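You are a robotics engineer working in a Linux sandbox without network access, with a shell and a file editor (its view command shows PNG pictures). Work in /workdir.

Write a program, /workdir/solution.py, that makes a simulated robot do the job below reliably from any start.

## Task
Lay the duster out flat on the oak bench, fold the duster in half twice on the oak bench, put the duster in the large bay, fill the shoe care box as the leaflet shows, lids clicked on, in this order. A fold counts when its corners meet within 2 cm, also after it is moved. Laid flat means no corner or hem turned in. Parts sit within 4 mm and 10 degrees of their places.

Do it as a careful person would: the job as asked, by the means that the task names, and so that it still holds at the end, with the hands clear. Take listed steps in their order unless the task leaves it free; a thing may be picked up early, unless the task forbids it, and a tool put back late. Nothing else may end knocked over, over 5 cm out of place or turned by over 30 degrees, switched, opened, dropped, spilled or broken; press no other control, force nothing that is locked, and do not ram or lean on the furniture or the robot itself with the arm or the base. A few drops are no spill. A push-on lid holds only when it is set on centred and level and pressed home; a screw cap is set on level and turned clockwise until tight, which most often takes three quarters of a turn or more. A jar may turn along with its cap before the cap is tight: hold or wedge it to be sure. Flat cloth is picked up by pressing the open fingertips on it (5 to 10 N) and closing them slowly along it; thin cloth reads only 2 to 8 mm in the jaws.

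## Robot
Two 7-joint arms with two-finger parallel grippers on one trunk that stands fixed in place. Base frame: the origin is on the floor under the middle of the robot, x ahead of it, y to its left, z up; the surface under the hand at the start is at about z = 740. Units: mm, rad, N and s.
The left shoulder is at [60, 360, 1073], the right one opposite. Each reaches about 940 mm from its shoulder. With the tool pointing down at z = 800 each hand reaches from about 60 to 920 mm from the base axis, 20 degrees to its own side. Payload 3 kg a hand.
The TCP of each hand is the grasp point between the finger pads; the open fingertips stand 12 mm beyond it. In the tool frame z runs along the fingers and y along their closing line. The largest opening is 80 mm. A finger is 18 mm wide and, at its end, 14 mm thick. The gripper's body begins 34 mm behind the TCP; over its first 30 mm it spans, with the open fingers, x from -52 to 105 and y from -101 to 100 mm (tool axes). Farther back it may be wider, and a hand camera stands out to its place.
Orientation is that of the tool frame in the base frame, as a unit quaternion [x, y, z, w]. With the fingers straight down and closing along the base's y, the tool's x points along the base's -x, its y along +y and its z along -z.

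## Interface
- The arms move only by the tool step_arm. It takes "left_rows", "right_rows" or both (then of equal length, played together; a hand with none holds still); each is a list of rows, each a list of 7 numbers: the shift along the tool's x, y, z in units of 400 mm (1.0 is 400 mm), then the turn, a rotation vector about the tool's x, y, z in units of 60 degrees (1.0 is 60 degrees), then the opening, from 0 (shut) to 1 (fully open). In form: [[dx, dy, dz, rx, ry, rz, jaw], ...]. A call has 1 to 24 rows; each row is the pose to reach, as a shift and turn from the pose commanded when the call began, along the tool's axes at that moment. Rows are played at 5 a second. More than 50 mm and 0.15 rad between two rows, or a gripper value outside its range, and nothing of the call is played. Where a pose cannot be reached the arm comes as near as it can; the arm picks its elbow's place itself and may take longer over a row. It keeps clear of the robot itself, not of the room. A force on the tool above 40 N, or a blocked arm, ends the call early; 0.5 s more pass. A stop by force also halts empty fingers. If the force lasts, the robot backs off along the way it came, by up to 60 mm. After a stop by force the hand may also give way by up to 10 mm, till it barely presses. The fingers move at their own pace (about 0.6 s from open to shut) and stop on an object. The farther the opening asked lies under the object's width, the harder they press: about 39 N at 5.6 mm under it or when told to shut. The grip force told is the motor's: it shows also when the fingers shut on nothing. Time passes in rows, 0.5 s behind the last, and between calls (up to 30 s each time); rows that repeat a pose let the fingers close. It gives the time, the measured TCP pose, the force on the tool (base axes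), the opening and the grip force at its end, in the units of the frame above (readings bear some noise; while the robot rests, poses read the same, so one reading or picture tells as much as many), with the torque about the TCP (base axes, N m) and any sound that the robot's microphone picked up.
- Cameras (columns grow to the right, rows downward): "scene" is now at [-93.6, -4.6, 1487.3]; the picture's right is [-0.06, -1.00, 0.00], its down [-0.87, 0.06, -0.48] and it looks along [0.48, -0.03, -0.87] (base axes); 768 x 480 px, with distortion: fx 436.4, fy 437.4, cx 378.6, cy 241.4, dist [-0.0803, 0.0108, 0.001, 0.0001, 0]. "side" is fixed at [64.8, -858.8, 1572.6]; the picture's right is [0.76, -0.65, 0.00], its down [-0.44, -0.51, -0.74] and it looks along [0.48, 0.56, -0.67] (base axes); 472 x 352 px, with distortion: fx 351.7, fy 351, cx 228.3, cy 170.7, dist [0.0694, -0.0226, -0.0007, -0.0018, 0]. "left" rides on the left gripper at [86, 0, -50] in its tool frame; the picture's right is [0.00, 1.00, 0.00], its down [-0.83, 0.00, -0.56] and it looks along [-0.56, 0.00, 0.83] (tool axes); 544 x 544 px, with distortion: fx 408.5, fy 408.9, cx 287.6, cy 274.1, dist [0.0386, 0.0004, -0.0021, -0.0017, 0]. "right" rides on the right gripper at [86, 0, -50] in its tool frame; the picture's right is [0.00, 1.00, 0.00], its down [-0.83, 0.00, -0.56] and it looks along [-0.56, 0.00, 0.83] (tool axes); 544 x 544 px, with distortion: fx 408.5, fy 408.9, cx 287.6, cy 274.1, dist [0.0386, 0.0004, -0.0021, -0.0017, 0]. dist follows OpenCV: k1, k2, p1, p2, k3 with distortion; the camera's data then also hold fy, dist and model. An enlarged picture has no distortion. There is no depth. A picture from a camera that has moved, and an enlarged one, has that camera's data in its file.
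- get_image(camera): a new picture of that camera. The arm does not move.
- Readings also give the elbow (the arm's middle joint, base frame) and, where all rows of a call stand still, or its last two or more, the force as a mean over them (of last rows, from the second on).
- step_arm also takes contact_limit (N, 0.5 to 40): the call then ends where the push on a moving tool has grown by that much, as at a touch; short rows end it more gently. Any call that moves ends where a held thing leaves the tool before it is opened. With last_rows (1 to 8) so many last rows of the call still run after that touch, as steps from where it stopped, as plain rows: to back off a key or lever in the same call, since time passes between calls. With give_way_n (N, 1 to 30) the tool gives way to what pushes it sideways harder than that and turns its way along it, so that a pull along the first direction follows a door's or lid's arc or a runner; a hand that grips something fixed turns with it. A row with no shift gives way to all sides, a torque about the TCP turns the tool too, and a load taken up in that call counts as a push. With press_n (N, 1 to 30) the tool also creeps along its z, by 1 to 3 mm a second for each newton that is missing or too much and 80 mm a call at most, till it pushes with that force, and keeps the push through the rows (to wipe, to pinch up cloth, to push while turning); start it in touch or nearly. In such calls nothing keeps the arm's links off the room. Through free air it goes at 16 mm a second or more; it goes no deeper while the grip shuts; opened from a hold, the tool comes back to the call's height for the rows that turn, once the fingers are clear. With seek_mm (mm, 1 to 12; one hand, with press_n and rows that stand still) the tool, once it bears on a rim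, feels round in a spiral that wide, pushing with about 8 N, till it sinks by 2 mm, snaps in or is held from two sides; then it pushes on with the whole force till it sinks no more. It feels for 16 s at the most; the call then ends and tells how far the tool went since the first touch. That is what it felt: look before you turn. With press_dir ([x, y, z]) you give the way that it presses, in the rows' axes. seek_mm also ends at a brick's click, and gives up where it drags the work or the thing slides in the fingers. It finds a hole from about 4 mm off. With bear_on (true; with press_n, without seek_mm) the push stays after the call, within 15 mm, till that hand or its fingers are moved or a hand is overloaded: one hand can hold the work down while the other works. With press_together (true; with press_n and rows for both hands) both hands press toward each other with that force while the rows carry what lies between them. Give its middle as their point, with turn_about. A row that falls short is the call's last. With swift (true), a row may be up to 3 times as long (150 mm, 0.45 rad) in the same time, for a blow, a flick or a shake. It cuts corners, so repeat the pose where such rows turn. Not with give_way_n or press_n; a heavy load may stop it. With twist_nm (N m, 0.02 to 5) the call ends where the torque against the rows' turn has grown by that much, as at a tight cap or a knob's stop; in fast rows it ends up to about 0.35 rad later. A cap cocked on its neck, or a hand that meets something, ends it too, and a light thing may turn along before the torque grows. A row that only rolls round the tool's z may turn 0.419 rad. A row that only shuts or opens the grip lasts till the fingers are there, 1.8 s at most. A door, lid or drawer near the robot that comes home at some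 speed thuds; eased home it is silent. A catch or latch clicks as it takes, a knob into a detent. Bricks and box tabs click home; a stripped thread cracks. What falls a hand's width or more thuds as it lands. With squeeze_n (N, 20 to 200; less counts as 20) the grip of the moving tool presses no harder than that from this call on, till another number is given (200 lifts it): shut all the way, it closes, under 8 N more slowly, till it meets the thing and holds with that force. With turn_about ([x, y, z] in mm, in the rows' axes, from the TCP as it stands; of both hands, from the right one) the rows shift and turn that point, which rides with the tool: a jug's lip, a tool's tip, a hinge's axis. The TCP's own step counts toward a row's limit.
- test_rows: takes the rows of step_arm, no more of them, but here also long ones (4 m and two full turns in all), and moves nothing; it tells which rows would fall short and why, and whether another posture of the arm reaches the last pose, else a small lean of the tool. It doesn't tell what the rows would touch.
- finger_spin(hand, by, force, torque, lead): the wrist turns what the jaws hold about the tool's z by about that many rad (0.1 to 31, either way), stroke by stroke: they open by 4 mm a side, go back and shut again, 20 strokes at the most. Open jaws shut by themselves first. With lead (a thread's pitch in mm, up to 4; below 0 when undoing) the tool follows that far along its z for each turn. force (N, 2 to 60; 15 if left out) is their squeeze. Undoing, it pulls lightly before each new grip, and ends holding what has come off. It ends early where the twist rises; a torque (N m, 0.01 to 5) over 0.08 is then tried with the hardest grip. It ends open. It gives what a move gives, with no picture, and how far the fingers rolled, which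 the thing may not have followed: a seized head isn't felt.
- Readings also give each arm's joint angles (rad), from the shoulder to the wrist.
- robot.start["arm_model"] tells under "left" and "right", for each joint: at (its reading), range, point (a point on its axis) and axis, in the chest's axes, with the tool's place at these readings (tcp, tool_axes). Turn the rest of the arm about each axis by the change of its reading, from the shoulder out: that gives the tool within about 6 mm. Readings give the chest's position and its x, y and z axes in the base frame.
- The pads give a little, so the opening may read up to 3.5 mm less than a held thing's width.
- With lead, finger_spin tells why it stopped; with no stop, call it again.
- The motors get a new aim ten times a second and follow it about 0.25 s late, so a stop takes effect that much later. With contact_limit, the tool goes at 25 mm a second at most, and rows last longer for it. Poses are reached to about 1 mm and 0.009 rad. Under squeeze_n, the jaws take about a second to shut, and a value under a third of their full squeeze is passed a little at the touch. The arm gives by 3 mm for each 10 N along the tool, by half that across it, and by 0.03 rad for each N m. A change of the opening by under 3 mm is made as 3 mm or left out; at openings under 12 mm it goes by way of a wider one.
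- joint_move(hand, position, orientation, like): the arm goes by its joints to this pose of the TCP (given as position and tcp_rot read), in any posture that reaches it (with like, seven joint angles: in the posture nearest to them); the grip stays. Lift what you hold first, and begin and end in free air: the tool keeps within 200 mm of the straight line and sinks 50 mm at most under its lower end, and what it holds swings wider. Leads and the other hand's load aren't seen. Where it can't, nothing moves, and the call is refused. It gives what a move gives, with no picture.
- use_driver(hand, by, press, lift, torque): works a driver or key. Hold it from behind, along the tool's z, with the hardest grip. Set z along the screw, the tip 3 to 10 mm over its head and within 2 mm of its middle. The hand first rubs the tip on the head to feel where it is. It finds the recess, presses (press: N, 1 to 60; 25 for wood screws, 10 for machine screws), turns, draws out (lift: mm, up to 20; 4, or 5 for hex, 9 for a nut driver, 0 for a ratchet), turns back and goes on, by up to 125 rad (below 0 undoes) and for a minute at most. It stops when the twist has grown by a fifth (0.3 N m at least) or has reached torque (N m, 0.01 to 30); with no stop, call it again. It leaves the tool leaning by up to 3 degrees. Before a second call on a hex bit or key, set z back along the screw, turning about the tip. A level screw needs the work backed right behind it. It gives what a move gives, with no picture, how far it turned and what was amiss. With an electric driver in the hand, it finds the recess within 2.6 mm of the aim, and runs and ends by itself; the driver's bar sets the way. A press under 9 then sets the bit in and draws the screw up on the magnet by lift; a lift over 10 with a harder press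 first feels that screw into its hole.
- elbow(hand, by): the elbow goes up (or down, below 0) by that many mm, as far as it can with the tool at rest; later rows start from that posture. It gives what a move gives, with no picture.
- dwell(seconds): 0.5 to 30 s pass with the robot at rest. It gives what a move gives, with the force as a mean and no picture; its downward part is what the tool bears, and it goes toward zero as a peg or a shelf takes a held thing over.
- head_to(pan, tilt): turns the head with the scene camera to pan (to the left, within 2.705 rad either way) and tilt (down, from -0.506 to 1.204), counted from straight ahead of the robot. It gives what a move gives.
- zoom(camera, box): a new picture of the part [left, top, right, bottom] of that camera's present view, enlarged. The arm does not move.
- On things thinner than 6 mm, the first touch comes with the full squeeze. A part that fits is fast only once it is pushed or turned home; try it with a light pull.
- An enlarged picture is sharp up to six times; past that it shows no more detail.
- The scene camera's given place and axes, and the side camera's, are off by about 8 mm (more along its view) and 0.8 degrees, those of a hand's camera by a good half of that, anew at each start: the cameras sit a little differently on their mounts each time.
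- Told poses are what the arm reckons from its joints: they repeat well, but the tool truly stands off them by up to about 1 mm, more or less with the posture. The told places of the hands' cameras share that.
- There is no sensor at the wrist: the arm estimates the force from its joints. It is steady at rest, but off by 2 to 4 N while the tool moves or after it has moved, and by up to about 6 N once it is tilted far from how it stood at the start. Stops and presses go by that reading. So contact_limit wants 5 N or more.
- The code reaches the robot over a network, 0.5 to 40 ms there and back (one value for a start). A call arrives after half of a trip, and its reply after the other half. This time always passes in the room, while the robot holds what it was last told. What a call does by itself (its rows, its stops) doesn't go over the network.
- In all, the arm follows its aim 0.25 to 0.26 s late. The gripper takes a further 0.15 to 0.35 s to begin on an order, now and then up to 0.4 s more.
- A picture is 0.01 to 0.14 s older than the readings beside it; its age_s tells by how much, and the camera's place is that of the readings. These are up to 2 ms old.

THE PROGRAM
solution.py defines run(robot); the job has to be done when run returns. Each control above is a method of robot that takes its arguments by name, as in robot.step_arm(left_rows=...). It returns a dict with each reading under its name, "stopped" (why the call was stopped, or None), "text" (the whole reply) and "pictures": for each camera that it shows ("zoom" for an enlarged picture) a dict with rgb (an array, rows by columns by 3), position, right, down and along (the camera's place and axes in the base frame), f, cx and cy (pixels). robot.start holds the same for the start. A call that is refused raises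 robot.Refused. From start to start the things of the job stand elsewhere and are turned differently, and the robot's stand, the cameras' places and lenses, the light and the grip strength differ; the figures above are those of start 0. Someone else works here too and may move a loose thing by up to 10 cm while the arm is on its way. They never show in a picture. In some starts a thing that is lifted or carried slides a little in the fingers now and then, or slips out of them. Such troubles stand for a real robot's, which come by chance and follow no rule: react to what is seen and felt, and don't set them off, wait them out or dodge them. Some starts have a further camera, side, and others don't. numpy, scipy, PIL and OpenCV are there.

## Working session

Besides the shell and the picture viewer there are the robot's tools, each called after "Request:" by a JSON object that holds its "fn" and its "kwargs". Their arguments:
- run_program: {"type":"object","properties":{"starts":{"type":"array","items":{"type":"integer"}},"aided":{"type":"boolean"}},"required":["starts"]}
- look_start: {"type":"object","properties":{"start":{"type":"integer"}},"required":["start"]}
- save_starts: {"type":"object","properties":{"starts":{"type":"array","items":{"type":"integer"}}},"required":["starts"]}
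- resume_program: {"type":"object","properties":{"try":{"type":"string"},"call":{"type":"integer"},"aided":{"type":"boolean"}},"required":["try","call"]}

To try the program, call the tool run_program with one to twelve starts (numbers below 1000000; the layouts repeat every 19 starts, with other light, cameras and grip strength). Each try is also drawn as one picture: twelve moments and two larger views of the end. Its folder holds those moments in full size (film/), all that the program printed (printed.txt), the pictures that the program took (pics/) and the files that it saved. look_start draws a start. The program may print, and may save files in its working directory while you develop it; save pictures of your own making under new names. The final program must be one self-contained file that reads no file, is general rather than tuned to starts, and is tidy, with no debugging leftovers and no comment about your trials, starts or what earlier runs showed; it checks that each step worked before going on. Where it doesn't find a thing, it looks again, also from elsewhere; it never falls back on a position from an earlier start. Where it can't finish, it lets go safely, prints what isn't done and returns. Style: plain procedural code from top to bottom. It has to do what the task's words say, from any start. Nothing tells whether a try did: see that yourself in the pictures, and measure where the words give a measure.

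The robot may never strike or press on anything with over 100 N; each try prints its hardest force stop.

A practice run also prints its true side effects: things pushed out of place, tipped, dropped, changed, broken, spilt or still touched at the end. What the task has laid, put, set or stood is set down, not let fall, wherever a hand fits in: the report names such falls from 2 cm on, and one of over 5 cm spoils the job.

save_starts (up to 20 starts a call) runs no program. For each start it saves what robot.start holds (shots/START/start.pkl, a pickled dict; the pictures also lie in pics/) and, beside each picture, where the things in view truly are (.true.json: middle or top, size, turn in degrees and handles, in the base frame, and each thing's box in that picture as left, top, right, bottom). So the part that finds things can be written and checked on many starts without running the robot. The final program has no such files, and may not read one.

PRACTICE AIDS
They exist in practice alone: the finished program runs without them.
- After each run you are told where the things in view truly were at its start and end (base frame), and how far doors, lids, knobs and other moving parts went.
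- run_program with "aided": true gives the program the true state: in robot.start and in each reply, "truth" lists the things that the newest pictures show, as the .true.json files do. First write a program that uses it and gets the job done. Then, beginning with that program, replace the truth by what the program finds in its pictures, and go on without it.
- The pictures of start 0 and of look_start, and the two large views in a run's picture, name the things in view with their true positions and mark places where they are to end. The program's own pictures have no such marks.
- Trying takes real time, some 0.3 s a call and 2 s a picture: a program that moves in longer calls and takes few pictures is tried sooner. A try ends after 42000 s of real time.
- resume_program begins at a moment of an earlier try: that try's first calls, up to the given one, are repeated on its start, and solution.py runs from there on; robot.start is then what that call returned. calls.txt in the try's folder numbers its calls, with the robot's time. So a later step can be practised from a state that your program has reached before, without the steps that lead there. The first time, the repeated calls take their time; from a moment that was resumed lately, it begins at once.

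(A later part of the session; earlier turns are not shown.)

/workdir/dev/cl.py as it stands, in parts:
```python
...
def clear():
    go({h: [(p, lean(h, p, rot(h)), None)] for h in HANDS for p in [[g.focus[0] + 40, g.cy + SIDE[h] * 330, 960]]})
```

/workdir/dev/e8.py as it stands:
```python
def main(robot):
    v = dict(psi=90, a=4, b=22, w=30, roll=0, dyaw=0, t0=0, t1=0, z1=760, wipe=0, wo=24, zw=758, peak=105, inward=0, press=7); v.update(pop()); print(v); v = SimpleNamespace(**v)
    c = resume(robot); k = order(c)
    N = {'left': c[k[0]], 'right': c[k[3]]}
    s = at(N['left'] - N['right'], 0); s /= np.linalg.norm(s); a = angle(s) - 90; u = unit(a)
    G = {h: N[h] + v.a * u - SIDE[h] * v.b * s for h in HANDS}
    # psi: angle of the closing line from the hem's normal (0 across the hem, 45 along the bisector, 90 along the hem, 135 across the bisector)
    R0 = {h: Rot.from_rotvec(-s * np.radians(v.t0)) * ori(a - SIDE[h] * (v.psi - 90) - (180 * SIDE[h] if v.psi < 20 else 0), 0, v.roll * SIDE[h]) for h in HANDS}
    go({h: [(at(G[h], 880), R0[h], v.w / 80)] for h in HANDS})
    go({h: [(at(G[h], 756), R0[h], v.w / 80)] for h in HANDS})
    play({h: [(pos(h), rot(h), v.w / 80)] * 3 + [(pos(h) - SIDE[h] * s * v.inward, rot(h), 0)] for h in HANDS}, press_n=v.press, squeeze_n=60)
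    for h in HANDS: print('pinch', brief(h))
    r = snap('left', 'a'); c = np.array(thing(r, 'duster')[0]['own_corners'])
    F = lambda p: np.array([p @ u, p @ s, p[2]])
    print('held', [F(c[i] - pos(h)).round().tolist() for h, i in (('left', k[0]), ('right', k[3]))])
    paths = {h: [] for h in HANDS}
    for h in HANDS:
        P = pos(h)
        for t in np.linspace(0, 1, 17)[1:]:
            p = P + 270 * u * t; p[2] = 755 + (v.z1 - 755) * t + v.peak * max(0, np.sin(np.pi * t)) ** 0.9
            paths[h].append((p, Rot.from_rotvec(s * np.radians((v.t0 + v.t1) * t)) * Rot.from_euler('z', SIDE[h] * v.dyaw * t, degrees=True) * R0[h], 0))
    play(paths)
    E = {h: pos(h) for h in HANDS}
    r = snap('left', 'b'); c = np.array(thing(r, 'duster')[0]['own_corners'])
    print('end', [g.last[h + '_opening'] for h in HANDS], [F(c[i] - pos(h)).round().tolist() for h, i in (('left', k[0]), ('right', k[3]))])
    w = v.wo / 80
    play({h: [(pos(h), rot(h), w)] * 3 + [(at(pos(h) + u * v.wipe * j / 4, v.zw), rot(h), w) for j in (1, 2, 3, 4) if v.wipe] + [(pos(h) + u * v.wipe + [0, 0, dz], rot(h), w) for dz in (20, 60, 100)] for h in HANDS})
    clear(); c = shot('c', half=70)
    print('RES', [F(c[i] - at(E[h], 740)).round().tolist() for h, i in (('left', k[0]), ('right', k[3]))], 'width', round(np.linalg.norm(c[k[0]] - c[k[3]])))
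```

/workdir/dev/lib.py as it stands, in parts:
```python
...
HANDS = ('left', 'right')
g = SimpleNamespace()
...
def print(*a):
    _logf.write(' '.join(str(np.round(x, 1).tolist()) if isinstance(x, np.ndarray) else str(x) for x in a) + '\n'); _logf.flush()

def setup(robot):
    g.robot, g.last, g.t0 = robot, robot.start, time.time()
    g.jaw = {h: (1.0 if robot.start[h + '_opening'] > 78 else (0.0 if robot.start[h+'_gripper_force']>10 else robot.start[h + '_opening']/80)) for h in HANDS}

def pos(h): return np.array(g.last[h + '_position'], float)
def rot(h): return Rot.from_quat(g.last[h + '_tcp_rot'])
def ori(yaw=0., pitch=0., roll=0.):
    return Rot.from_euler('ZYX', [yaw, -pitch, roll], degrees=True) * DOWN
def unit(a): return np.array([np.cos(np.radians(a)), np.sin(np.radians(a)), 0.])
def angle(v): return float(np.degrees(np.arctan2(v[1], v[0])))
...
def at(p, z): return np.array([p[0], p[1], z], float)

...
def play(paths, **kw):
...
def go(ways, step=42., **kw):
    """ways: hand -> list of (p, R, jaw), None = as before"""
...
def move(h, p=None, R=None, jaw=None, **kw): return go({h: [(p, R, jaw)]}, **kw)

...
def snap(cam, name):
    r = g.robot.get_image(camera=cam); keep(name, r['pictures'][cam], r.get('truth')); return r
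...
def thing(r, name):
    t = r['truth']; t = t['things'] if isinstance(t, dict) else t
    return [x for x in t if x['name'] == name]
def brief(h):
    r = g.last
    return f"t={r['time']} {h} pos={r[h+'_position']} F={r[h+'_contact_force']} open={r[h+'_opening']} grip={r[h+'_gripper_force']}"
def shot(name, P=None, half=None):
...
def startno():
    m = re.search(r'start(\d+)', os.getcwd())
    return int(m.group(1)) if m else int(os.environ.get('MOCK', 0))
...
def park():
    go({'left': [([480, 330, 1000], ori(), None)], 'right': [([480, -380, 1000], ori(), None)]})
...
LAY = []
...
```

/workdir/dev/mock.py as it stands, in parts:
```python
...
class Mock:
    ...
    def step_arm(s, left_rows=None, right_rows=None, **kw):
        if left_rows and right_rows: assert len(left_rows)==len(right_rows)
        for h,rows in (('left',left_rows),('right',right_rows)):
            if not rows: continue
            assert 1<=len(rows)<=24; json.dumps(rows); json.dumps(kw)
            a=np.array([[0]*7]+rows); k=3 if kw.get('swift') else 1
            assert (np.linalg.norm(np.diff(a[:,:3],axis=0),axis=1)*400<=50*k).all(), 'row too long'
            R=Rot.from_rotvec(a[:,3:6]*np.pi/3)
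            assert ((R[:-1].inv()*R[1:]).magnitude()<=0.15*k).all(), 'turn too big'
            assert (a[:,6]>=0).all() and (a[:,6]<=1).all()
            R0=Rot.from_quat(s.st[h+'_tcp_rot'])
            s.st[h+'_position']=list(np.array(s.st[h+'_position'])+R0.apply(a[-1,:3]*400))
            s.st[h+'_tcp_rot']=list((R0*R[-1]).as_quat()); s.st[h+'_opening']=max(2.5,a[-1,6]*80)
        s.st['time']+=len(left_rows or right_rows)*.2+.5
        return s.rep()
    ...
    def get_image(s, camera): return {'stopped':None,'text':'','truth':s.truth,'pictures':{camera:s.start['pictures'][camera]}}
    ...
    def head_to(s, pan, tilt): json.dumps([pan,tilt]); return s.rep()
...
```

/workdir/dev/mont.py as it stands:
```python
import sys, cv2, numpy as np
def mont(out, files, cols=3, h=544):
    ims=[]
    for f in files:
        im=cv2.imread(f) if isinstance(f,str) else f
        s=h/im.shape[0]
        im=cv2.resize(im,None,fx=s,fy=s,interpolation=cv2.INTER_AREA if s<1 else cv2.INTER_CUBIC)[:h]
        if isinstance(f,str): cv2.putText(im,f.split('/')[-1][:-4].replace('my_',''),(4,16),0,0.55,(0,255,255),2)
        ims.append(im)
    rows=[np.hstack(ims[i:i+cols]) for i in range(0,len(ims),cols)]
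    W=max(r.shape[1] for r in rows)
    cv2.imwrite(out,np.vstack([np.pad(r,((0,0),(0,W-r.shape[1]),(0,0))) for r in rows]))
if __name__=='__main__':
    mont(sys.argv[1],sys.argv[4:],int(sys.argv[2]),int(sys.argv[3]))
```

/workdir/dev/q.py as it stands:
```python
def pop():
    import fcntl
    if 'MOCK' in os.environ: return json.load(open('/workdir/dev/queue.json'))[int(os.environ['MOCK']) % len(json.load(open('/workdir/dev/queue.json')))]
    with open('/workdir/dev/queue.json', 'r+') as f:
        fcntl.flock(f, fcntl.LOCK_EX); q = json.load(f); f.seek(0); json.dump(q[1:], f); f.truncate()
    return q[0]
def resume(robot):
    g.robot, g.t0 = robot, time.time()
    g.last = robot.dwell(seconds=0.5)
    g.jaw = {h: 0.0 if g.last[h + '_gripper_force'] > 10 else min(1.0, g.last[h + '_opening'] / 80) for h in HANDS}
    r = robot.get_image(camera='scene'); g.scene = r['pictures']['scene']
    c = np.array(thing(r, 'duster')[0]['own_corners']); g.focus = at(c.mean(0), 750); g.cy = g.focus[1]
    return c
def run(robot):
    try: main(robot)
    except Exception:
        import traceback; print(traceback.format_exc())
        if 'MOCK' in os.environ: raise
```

View /workdir/tmp/a.png

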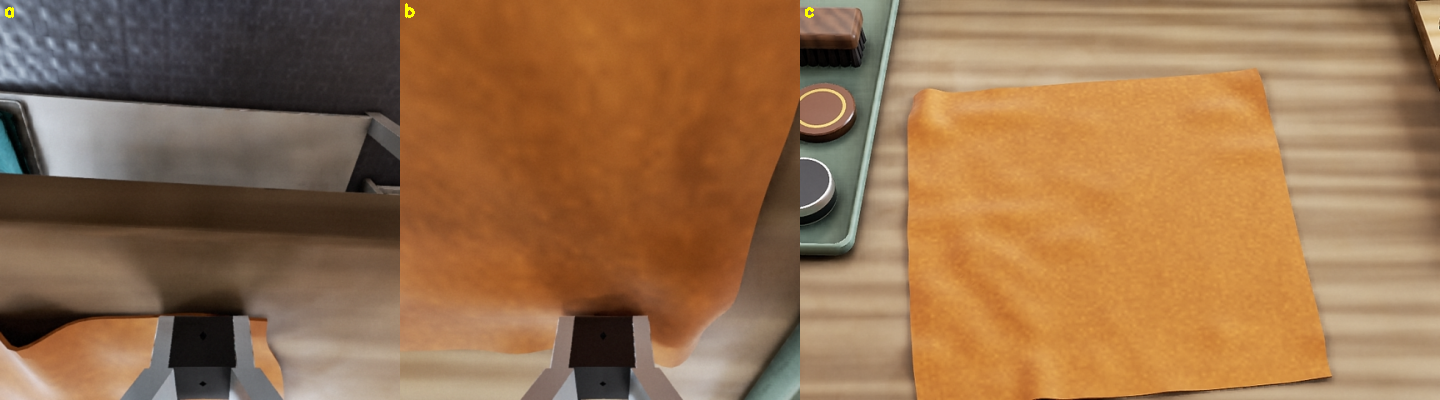

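```bash
cd /workdir; sed -i 's/        s=h\/im.shape\[0\]/        if im is None: im=np.zeros((h,h,3),np.uint8)\n        s=h\/im.shape[0]/' dev/mont.py; python3 dev/mont.py tmp/a.png 6 230 runs/01{1,2,3,4}_start13/my_{a,b,c}.png 2>/dev/null
```

```text
(no output)
```

View /workdir/tmp/a.png

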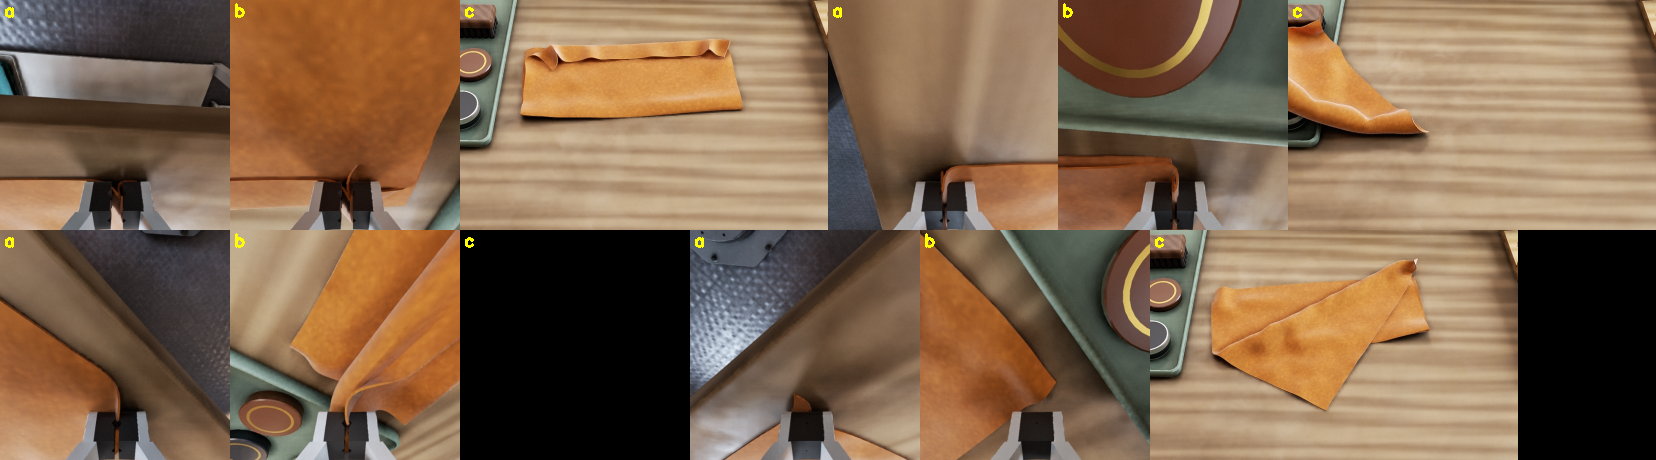

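```bash
cd /workdir; python3 - <<'EOF'
s=open('dev/e8.py').read()
i=s.index("    w = v.wo / 80")
s=s[:i]+'''    w = v.wo / 80
    play({h: [(pos(h), rot(h), w)] * 2 + [(at(pos(h) + u * v.wipe * j / 5, v.zw), rot(h), w) for j in (1, 2, 3, 4, 5) if v.wipe] + [(at(pos(h) + u * v.wipe, v.zw + dz), rot(h), w) for dz in (20, 60, 100)] for h in HANDS})
    clear(); c = shot('c', half=90)
    print('RES', [F(c[i] - at(E[h], 740)).round().tolist() for h, i in (('left', k[0]), ('right', k[3]))], 'width', round(np.linalg.norm(c[k[0]] - c[k[3]])))
'''
s=s.replace("P + 270 * u * t","P + 250 * u * t")
open('dev/e8.py','w').write(s)
EOF
cat > dev/queue.json <<'EOF'
[{"psi":0,"a":12,"b":14,"w":40,"wipe":55,"wo":36},
 {"psi":45,"a":9,"b":9,"w":40,"dyaw":45,"wipe":50,"wo":36},
 {"psi":0,"a":22,"b":14,"w":36,"wipe":70,"wo":36,"zw":756.5}]
EOF
cat dev/lib.py dev/cl.py dev/q.py dev/e8.py > solution.py; python3 dev/mock.py 0 1 2
```

```text
0 ok 14.8
1 ok 13.6
2 ok 15.4
```

Request:
{"fn": "resume_program", "kwargs": {"try": "009_start13", "call": 29, "aided": true}}

```text
start 13: the program ran to its end; ended at 73 s after 11 calls; force stops 0; side effects: none; picture: runs/015_start13/film.png
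truly, at the start (base frame, mm): duster middle [489.0, -38.0, 758.0], its own corners [[554.0, -127.0, 757.0], [499.0, -74.0, 741.0], [414.0, -21.0, 741.0], [452.0, -136.0, 746.0]], 27% lying open; oak bench top [695.0, -62.0, 740.0], turned -90.0 degrees; large bay top [545.0, -414.0, 748.0], turned -86.0 degrees; shoe care box middle [607.0, -409.0, 758.0], turned -86.0 degrees; polish tin middle [508.0, 211.0, 755.0], turned -93.0 degrees; polish tin middle [515.0, 360.0, 755.0], turned -93.0 degrees; polish tin middle [511.0, 285.0, 755.0], turned -93.0 degrees; polish dauber middle [727.0, 296.0, 790.0], turned -93.0 degrees; polish dauber middle [730.0, 356.0, 790.0], turned -93.0 degrees; shining brush middle [667.0, 238.0, 763.0], turned -93.0 degrees; polish lid middle [596.0, 282.0, 750.0], turned -93.0 degrees; polish lid middle [593.0, 207.0, 750.0], turned -93.0 degrees; polish lid middle [600.0, 357.0, 750.0], turned -93.0 degrees; polish tray middle [611.0, 281.0, 756.0], turned -93.0 degrees; shoe care leaflet middle [825.0, -62.0, 873.0], turned -90.0 degrees
truly, at the end (base frame, mm): duster middle [574.0, -16.0, 743.0], its own corners [[614.0, 136.0, 741.0], [611.0, 135.0, 760.0], [672.0, -144.0, 745.0], [670.0, -144.0, 741.0]], 51% lying open; oak bench top [695.0, -62.0, 740.0], turned -90.0 degrees; large bay top [545.0, -414.0, 748.0], turned -86.0 degrees; shoe care box middle [607.0, -409.0, 758.0], turned -86.0 degrees; polish tin middle [508.0, 211.0, 755.0], turned -93.0 degrees; polish tin middle [515.0, 360.0, 755.0], turned -93.0 degrees; polish tin middle [511.0, 285.0, 755.0], turned -93.0 degrees; polish dauber middle [727.0, 296.0, 790.0], turned -93.0 degrees; polish dauber middle [730.0, 356.0, 790.0], turned -93.0 degrees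; shining brush middle [667.0, 238.0, 763.0], turned -93.0 degrees; polish lid middle [596.0, 282.0, 750.0], turned -93.0 degrees; polish lid middle [593.0, 207.0, 750.0], turned -93.0 degrees; polish lid middle [600.0, 357.0, 750.0], turned -93.0 degrees; polish tray middle [611.0, 281.0, 756.0], turned -93.0 degrees; yellow t-shirt middle [792.0, 549.0, 772.0], its own corners (two of the hem, then the upper outer ends) [[871.0, 553.0, 741.0], [799.0, 545.0, 741.0], [743.0, 647.0, 741.0], [847.0, 472.0, 741.0]], the middle of its top edge [708.0, 571.0, 745.0], 20% lying open; shoe care leaflet middle [844.0, -65.0, 873.0], turned -94.0 degrees
```

Request:
{"fn": "resume_program", "kwargs": {"try": "009_start13", "call": 29, "aided": true}}

```text
start 13: the program ran to its end; ended at 74 s after 11 calls; force stops 0; side effects: none; picture: runs/016_start13/film.png
truly, at the start (base frame, mm): duster middle [489.0, -38.0, 758.0], its own corners [[554.0, -127.0, 757.0], [499.0, -74.0, 741.0], [414.0, -21.0, 741.0], [452.0, -136.0, 746.0]], 27% lying open; oak bench top [695.0, -62.0, 740.0], turned -90.0 degrees; large bay top [545.0, -414.0, 748.0], turned -86.0 degrees; shoe care box middle [607.0, -409.0, 758.0], turned -86.0 degrees; polish tin middle [508.0, 211.0, 755.0], turned -93.0 degrees; polish tin middle [515.0, 360.0, 755.0], turned -93.0 degrees; polish tin middle [511.0, 285.0, 755.0], turned -93.0 degrees; polish dauber middle [727.0, 296.0, 790.0], turned -93.0 degrees; polish dauber middle [730.0, 356.0, 790.0], turned -93.0 degrees; shining brush middle [667.0, 238.0, 763.0], turned -93.0 degrees; polish lid middle [596.0, 282.0, 750.0], turned -93.0 degrees; polish lid middle [593.0, 207.0, 750.0], turned -93.0 degrees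; polish lid middle [600.0, 357.0, 750.0], turned -93.0 degrees; polish tray middle [611.0, 281.0, 756.0], turned -93.0 degrees; shoe care leaflet middle [825.0, -62.0, 873.0], turned -90.0 degrees
truly, at the end (base frame, mm): duster middle [588.0, -8.0, 743.0], its own corners [[651.0, 136.0, 741.0], [599.0, 112.0, 743.0], [624.0, -153.0, 758.0], [656.0, -148.0, 741.0]], 46% lying open; oak bench top [695.0, -62.0, 740.0], turned -90.0 degrees; large bay top [545.0, -414.0, 748.0], turned -86.0 degrees; shoe care box middle [607.0, -409.0, 758.0], turned -86.0 degrees; polish tin middle [508.0, 211.0, 755.0], turned -93.0 degrees; polish tin middle [515.0, 360.0, 755.0], turned -93.0 degrees; polish tin middle [511.0, 285.0, 755.0], turned -93.0 degrees; polish dauber middle [727.0, 296.0, 790.0], turned -93.0 degrees; polish dauber middle [730.0, 356.0, 790.0], turned -93.0 degrees; shining brush middle [667.0, 238.0, 763.0], turned -93.0 degrees; polish lid middle [596.0, 282.0, 750.0], turned -93.0 degrees; polish lid middle [593.0, 207.0, 750.0], turned -93.0 degrees; polish lid middle [600.0, 357.0, 750.0], turned -93.0 degrees; polish tray middle [611.0, 281.0, 756.0], turned -93.0 degrees; yellow t-shirt middle [792.0, 549.0, 772.0], its own corners (two of the hem, then the upper outer ends) [[871.0, 553.0, 741.0], [799.0, 545.0, 741.0], [743.0, 647.0, 741.0], [847.0, 472.0, 741.0]], the middle of its top edge [708.0, 571.0, 745.0], 20% lying open; shoe care leaflet middle [844.0, -65.0, 873.0], turned -94.0 degrees
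```

Request:
{"fn": "resume_program", "kwargs": {"try": "009_start13", "call": 29, "aided": true}}

```text
start 13: the program ran to its end; ended at 73 s after 11 calls; force stops 2, the hardest at 40 N; side effects: none; picture: runs/017_start13/film.png
truly, at the start (base frame, mm): duster middle [489.0, -38.0, 758.0], its own corners [[554.0, -127.0, 757.0], [499.0, -74.0, 741.0], [414.0, -21.0, 741.0], [452.0, -136.0, 746.0]], 27% lying open; oak bench top [695.0, -62.0, 740.0], turned -90.0 degrees; large bay top [545.0, -414.0, 748.0], turned -86.0 degrees; shoe care box middle [607.0, -409.0, 758.0], turned -86.0 degrees; polish tin middle [508.0, 211.0, 755.0], turned -93.0 degrees; polish tin middle [515.0, 360.0, 755.0], turned -93.0 degrees; polish tin middle [511.0, 285.0, 755.0], turned -93.0 degrees; polish dauber middle [727.0, 296.0, 790.0], turned -93.0 degrees; polish dauber middle [730.0, 356.0, 790.0], turned -93.0 degrees; shining brush middle [667.0, 238.0, 763.0], turned -93.0 degrees; polish lid middle [596.0, 282.0, 750.0], turned -93.0 degrees; polish lid middle [593.0, 207.0, 750.0], turned -93.0 degrees; polish lid middle [600.0, 357.0, 750.0], turned -93.0 degrees; polish tray middle [611.0, 281.0, 756.0], turned -93.0 degrees; shoe care leaflet middle [825.0, -62.0, 873.0], turned -90.0 degrees
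truly, at the end (base frame, mm): duster middle [557.0, 27.0, 745.0], its own corners [[664.0, 154.0, 741.0], [638.0, 146.0, 750.0], [406.0, -4.0, 744.0], [625.0, -134.0, 746.0]], 58% lying open; oak bench top [695.0, -62.0, 740.0], turned -90.0 degrees; large bay top [545.0, -414.0, 748.0], turned -86.0 degrees; shoe care box middle [607.0, -409.0, 758.0], turned -86.0 degrees; polish tin middle [508.0, 211.0, 755.0], turned -93.0 degrees; polish tin middle [515.0, 360.0, 755.0], turned -93.0 degrees; polish tin middle [511.0, 285.0, 755.0], turned -93.0 degrees; polish dauber middle [727.0, 296.0, 790.0], turned -93.0 degrees; polish dauber middle [730.0, 356.0, 790.0], turned -93.0 degrees; shining brush middle [667.0, 238.0, 763.0], turned -93.0 degrees; polish lid middle [596.0, 282.0, 750.0], turned -93.0 degrees; polish lid middle [593.0, 207.0, 750.0], turned -93.0 degrees; polish lid middle [600.0, 357.0, 750.0], turned -93.0 degrees; polish tray middle [611.0, 281.0, 756.0], turned -93.0 degrees; yellow t-shirt middle [792.0, 549.0, 772.0], its own corners (two of the hem, then the upper outer ends) [[871.0, 553.0, 741.0], [799.0, 545.0, 741.0], [743.0, 647.0, 741.0], [847.0, 472.0, 741.0]], the middle of its top edge [708.0, 571.0, 745.0], 20% lying open; shoe care leaflet middle [845.0, -65.0, 873.0], turned -94.0 degrees
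```

```bash
cd /workdir; for n in 015 016 017; do tail -n +2 runs/${n}_start13/log.txt; done; python3 dev/mont.py tmp/a.png 3 300 runs/01{5,6,7}_start13/my_{a,b,c}.png 2>/dev/null
```

```text
pinch t=62.9 left pos=[341.1, 99.0, 753.8] F=[-2.6, 1.7, 14.4] open=2.2 grip=42.8
pinch t=62.9 right pos=[358.0, -165.2, 754.2] F=[-2.3, -0.5, 2.4] open=1.9 grip=43.1
held [[-0.0, 15.0, -13.0], [0.0, -9.0, -5.0]]
end [2.2, 1.9] [[0.0, 15.0, -13.0], [-0.0, -9.0, -6.0]]
c t 72.5 real 140 [[614, 136, 741], [611, 135, 760], [672, -144, 745], [670, -144, 741]] 0.51 760.0
RES [[21.0, 18.0, 20.0], [65.0, 2.0, 5.0]] width 286
pinch t=65.1 left pos=[337.3, 103.2, 753.8] F=[-2.0, -3.2, 7.0] open=1.9 grip=42.6
pinch t=65.1 right pos=[354.9, -168.1, 753.6] F=[-4.5, 0.9, 10.6] open=1.6 grip=43.0
held [[-0.0, -0.0, -14.0], [-1.0, 1.0, -11.0]]
end [1.9, 1.6] [[-1.0, -0.0, -14.0], [0.0, 1.0, -11.0]]
c t 74.4 real 169 [[651, 136, 741], [599, 112, 743], [624, -153, 758], [656, -148, 741]] 0.46 759.0
RES [[12.0, -9.0, 3.0], [20.0, -3.0, 18.0]] width 267
  NOTE 63.3 ['stopped in row 4 (right hand): the force on the tool passed its limit at 40 N (the readings are from after the stop); the commanded pose is now the measured one']
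pinch t=63.3 left pos=[351.2, 100.5, 754.6] F=[-0.9, -1.2, 2.0] open=1.9 grip=42.8
pinch t=63.3 right pos=[367.2, -163.9, 754.3] F=[-2.5, -0.9, 1.5] open=15.8 grip=0.0
held [[-13.0, 14.0, -14.0], [-25.0, -10.0, -13.0]]
end [1.9, 0.0] [[-11.0, 23.0, -16.0], [-230.0, 113.0, -17.0]]
  NOTE 69.7 ['stopped in row 8 (right hand): the force on the tool passed its limit at 40 N (the readings are from after the stop); the commanded pose is now the measured one']
c t 72.6 real 144 [[664, 154, 741], [638, 146, 750], [406, -4, 744], [625, -134, 746]] 0.58 764.0
RES [[39.0, 27.0, 10.0], [-202.0, 157.0, 4.0]] width 276
```

View /workdir/tmp/a.png

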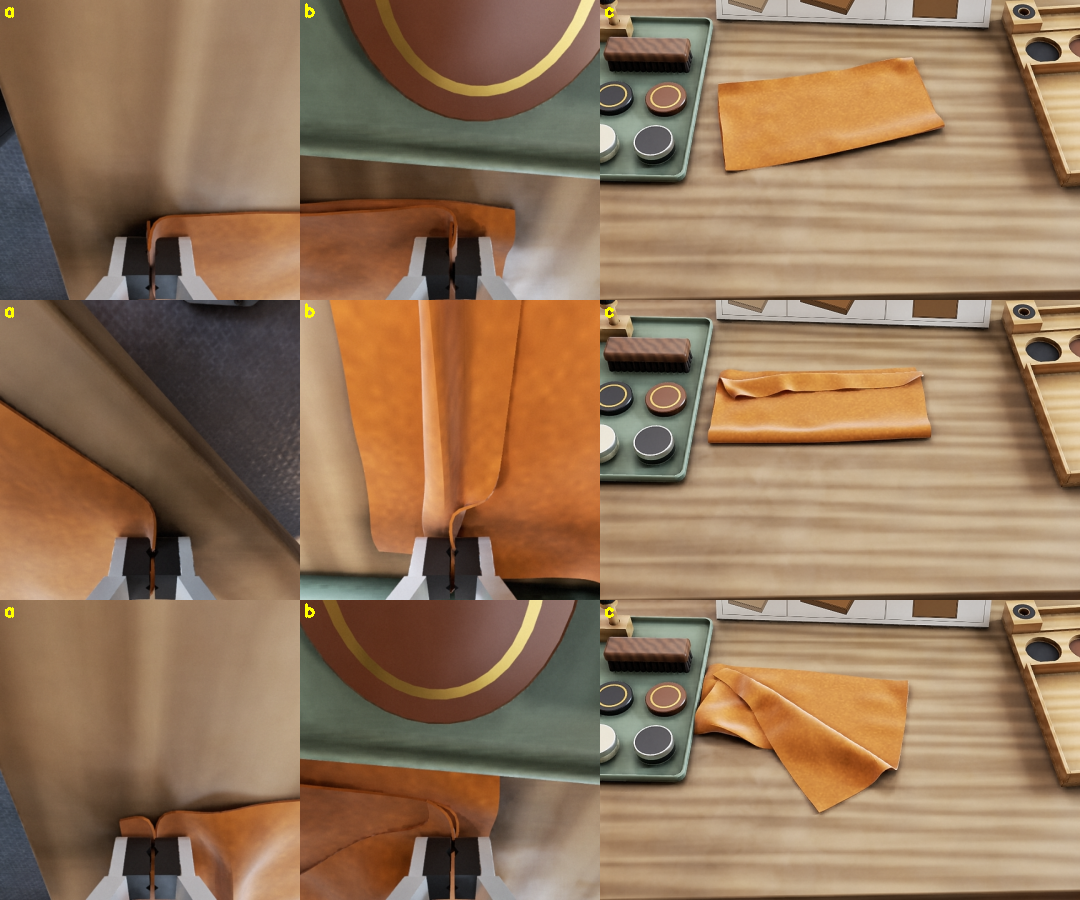

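```bash
cd /workdir
cat > dev/cl2.py <<'EOF'
SH = {'left': np.array([60., 360., 1073.]), 'right': np.array([60., -360., 1073.])}
SIDE = {'left': 1, 'right': -1}
def lean(h, p, R, rmin=380.):
    d = at(np.subtract(p, SH[h]), 0); r = np.linalg.norm(d)
    t = np.arcsin(np.clip((rmin - r) / 210, 0, 0.57)) - np.arcsin(np.clip((r - 770) / 210, 0, 0.5))
    return Rot.from_rotvec(np.cross([0, 0, 1], d / r) * t) * R
def corners():
    for cam in ('scene', 'side', 'left', 'right'):
        d = thing(g.robot.get_image(camera=cam), 'duster')
        if d: return np.array(d[0]['own_corners'])
def pinch(where, hands, w=40., press=7, z=756, c=None):
    """where(c, h, extra) -> (p, R)"""
    for k in range(3):
        c = corners() if k or c is None else c
        t = {h: where(c, h, 3 * k) for h in hands}
        go({h: [(at(p, 815), R, w / 80), (at(p, z), R, w / 80)] for h, (p, R) in t.items()})
        play({h: [(pos(h), rot(h), w / 80)] * 3 + [(pos(h), rot(h), 0)] for h in t}, press_n=press, squeeze_n=60)
        for h in t: print('pinch', k, brief(h))
        hands = [h for h in t if not (0.6 < g.last[h + '_opening'] < 12 and g.last[h + '_gripper_force'] > 12)]
        if not hands: return
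        play({h: [(pos(h) + [0, 0, dz], rot(h), w / 80) for dz in (3, 3, 3, 30, 60)] for h in hands})
    raise RuntimeError('no pinch')
def lay(cy, edge, xf, yaw, span, zr=762, wipe=0):
    up = {h: pos(h) + [0, 0, 120] for h in HANDS}
    x0 = edge + 130
    go({h: [(up[h], lean(h, up[h], rot(h)), None), ([x0, cy + SIDE[h] * (span / 2 - 15), 1095], lean(h, [x0, cy + SIDE[h] * 120, 1095], ori(yaw[h])), None)] for h in HANDS}, step=38)
    go({h: [([x0, cy + SIDE[h] * 150, 1095], None, None)] for h in HANDS}, step=10, contact_limit=6)
    hw = (pos('left')[1] - pos('right')[1]) / 2 - 2
    print('span', round(2 * hw), [g.last[h + '_opening'] for h in HANDS])
    way = [(edge - 25, 1095), (edge - 25, 985), (edge + 30, 900), (edge + 110, 830), (xf - 60, 795), (xf, zr)]
    go({h: [(p, lean(h, p, ori(yaw[h])) if x < xf - 100 else ori(yaw[h]), None) for x, z in way for p in [[x, cy + SIDE[h] * hw, z]]] for h in HANDS}, step=32)
    release(unit(0), wipe, zr)
def release(u, wipe, z, wo=36):
    w = wo / 80
    play({h: [(pos(h), rot(h), w)] * 2 + [(at(pos(h) + u * wipe * j / 5, z), rot(h), w) for j in (1, 2, 3, 4, 5) if wipe] + [(at(pos(h) + u * wipe, z + dz), rot(h), w) for dz in (20, 60, 100)] for h in HANDS})
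def fold(T, R, peak=105., z1=763., n=16):
    paths = {h: [] for h in T}
    for h in T:
        for t in np.linspace(0, 1, n + 1)[1:]:
            p = pos(h) + (T[h] - pos(h)) * t; p[2] = 755 + (z1 - 755) * t + peak * max(0, np.sin(np.pi * t)) ** 0.9
            paths[h].append((p, R[h], 0))
    play(paths); print('folded', [g.last[h + '_opening'] for h in HANDS])
def order(c):
    m = c.mean(0); return [int(np.argmax((c - m) @ unit(a))) for a in (135, 45, -45, -135)]
def begin(robot):
    setup(robot)
    Bx, By, yb, yt = LAY[startno() % 19][:4]
    g.cy = float(np.clip(40, yb + 165, yt - 180)) if yt - yb > 345 else yt - 177
    g.edge, g.xf = Bx - 395, Bx - 95
    g.focus = np.array([Bx - 220, g.cy, 750])
    g.last = robot.head_to(pan=float(np.arctan2(g.cy, g.focus[0] + 90)), tilt=0.9)
def clear():
    go({h: [(p, lean(h, p, rot(h)), None)] for h in HANDS for p in [[g.focus[0] + 40, g.cy + SIDE[h] * 330, 960]]})
EOF
cat > dev/e9.py <<'EOF'
STARTS = [2, 3, 4, 5, 10, 13, 17, 18]
def main(robot):
    begin(robot); V = STARTS.index(startno()); cy, edge, xf = g.cy, g.edge, g.xf
    c = np.array(thing(robot.start, 'duster')[0]['own_corners'])
    park(); g.scene = robot.get_image(camera='scene')['pictures']['scene']
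    move('left', at(c[0], 900), ori(-127))
    pinch(lambda c, h, e: (c[0] - (9 + e) * unit(-37), ori(-127)), ['left'], w=38, c=c)
    go({'left': [(pos('left') + [0, 0, 70], None, None), (at(c[3] + [130, 170, 0], 850), ori(-70), None)]}, step=35)
    c = shot('a'); move('right', at(c[3], 900), ori(8))
    pinch(lambda c, h, e: (c[3] - (11 + e) * unit(-82), ori(8)), ['right'], c=c)
    zr, wipe = [(762, 0), (775, 0), (788, 0), (762, 40)][V % 4]
    lay(cy, edge, xf, {'left': -45, 'right': 45}, 230, zr)
    clear(); c = shot('b'); k = order(c); I = {'left': k[1], 'right': k[2]}
    where = lambda c, h, e: (c[I[h]] - (11 + e) * unit(0) - SIDE[h] * 14 * unit(90), ori(-90 * SIDE[h]))
    go({h: [(at(c[I[h]], 880), ori(-90 * SIDE[h]), None)] for h in HANDS})
    pinch(where, HANDS, c=c)
    lay(cy, edge, xf, {'left': -90, 'right': 90}, 250, zr, wipe)
    clear(); c = shot('c'); k = order(c); print('LAY', zr, wipe, [round(np.linalg.norm(c[k[i]] - c[k[i - 1]])) for i in range(4)])
    far = 'right' if cy < 0 else 'left'; near = 'left' if far == 'right' else 'right'
    u = at(c[k[3]] - c[k[0]], 0); u /= np.linalg.norm(u); a = angle(u) + 90; s = unit(a); S = {far: 1, near: -1}
    I = {far: k[1], near: k[0]}; J = {far: k[2], near: k[3]}
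    R = {h: ori(a) for h in HANDS}
    go({h: [(at(c[I[h]], 900), R[h], None)] for h in HANDS})
    pinch(lambda c, h, e: (c[I[h]] + (11 + e) * u - 14 * S[h] * s, R[h]), HANDS, c=c)
    c = shot('d'); snap(near, 'd1')
    zw, wipe = [(760, 55), (762.5, 55)][V // 4]
    fold({h: c[J[h]] - 27 * u - 14 * S[h] * s for h in HANDS}, R, z1=zw + 1)
    release(u, wipe, zw); clear(); c = shot('f')
    print('ERR1', zw, c[k[1]] - c[k[2]], c[k[0]] - c[k[3]])
    s = at(c[k[2]] - c[k[3]], 0); s /= np.linalg.norm(s); a = angle(s); u = unit(a - 90)
    ia, w, roll, zw = [(11, 40, 2, 768), (14, 46, 2, 765), (14, 46, 3.5, 768), (18, 50, 1, 765)][V % 4]
    off = {'right': 13, 'left': 129}; R = {h: ori(a - 90 * SIDE[h]) for h in HANDS}
    Rp = {h: Rot.from_rotvec(-u * np.radians(roll)) * R[h] for h in HANDS}
    where = lambda c, h, e: ((c[k[1]] + c[k[2]]) / 2 - (ia + e) * s - off[h] * u, Rp[h])
    go({h: [(at(where(c, h, 0)[0], 900), R[h], None)] for h in HANDS})
    pinch(where, HANDS, w=w, z=758, c=c)
    c = shot('g'); snap('left', 'g1'); snap('right', 'g2'); N = (c[k[0]] + c[k[3]]) / 2
    print('held', c[k[1]] - pos('right'), c[k[2]] - pos('right'))
    fold({h: N + (ia + w / 2 - 5) * s - off[h] * u for h in HANDS}, R, z1=zw + 1)
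    release(-s, 60, zw, 40); clear(); c = shot('i')
    print('ERR2', ia, w, roll, zw, c[k] - c[k[3]])
EOF
cat dev/lib.py dev/cl2.py dev/q.py dev/e9.py > solution.py; sed -i "s/s.st\[h+'_opening'\]=max(2.5,a\[-1,6\]\*80)/s.st[h+'_opening']=max(2.5,a[-1,6]*80); s.st[h+'_gripper_force']=40*(a[-1,6]==0)/" dev/mock.py; python3 dev/mock.py 2 3 4 5 10 13 17 18; python3 -c "
from scipy.spatial.transform import Rotation as Rot; import numpy as np
u=np.array([0,-1,0.]); print('outer (+x) finger dz', Rot.from_rotvec(-u*np.radians(2)).apply([25,0,0]))"
```

```text
2 ok 78.3
3 ok 76.1
4 ok 76.1
5 ok 78.1
10 ok 77.3
13 ok 75.7
17 ok 76.1
18 ok 78.5
outer (+x) finger dz [24.98477068  0.         -0.87248742]
```

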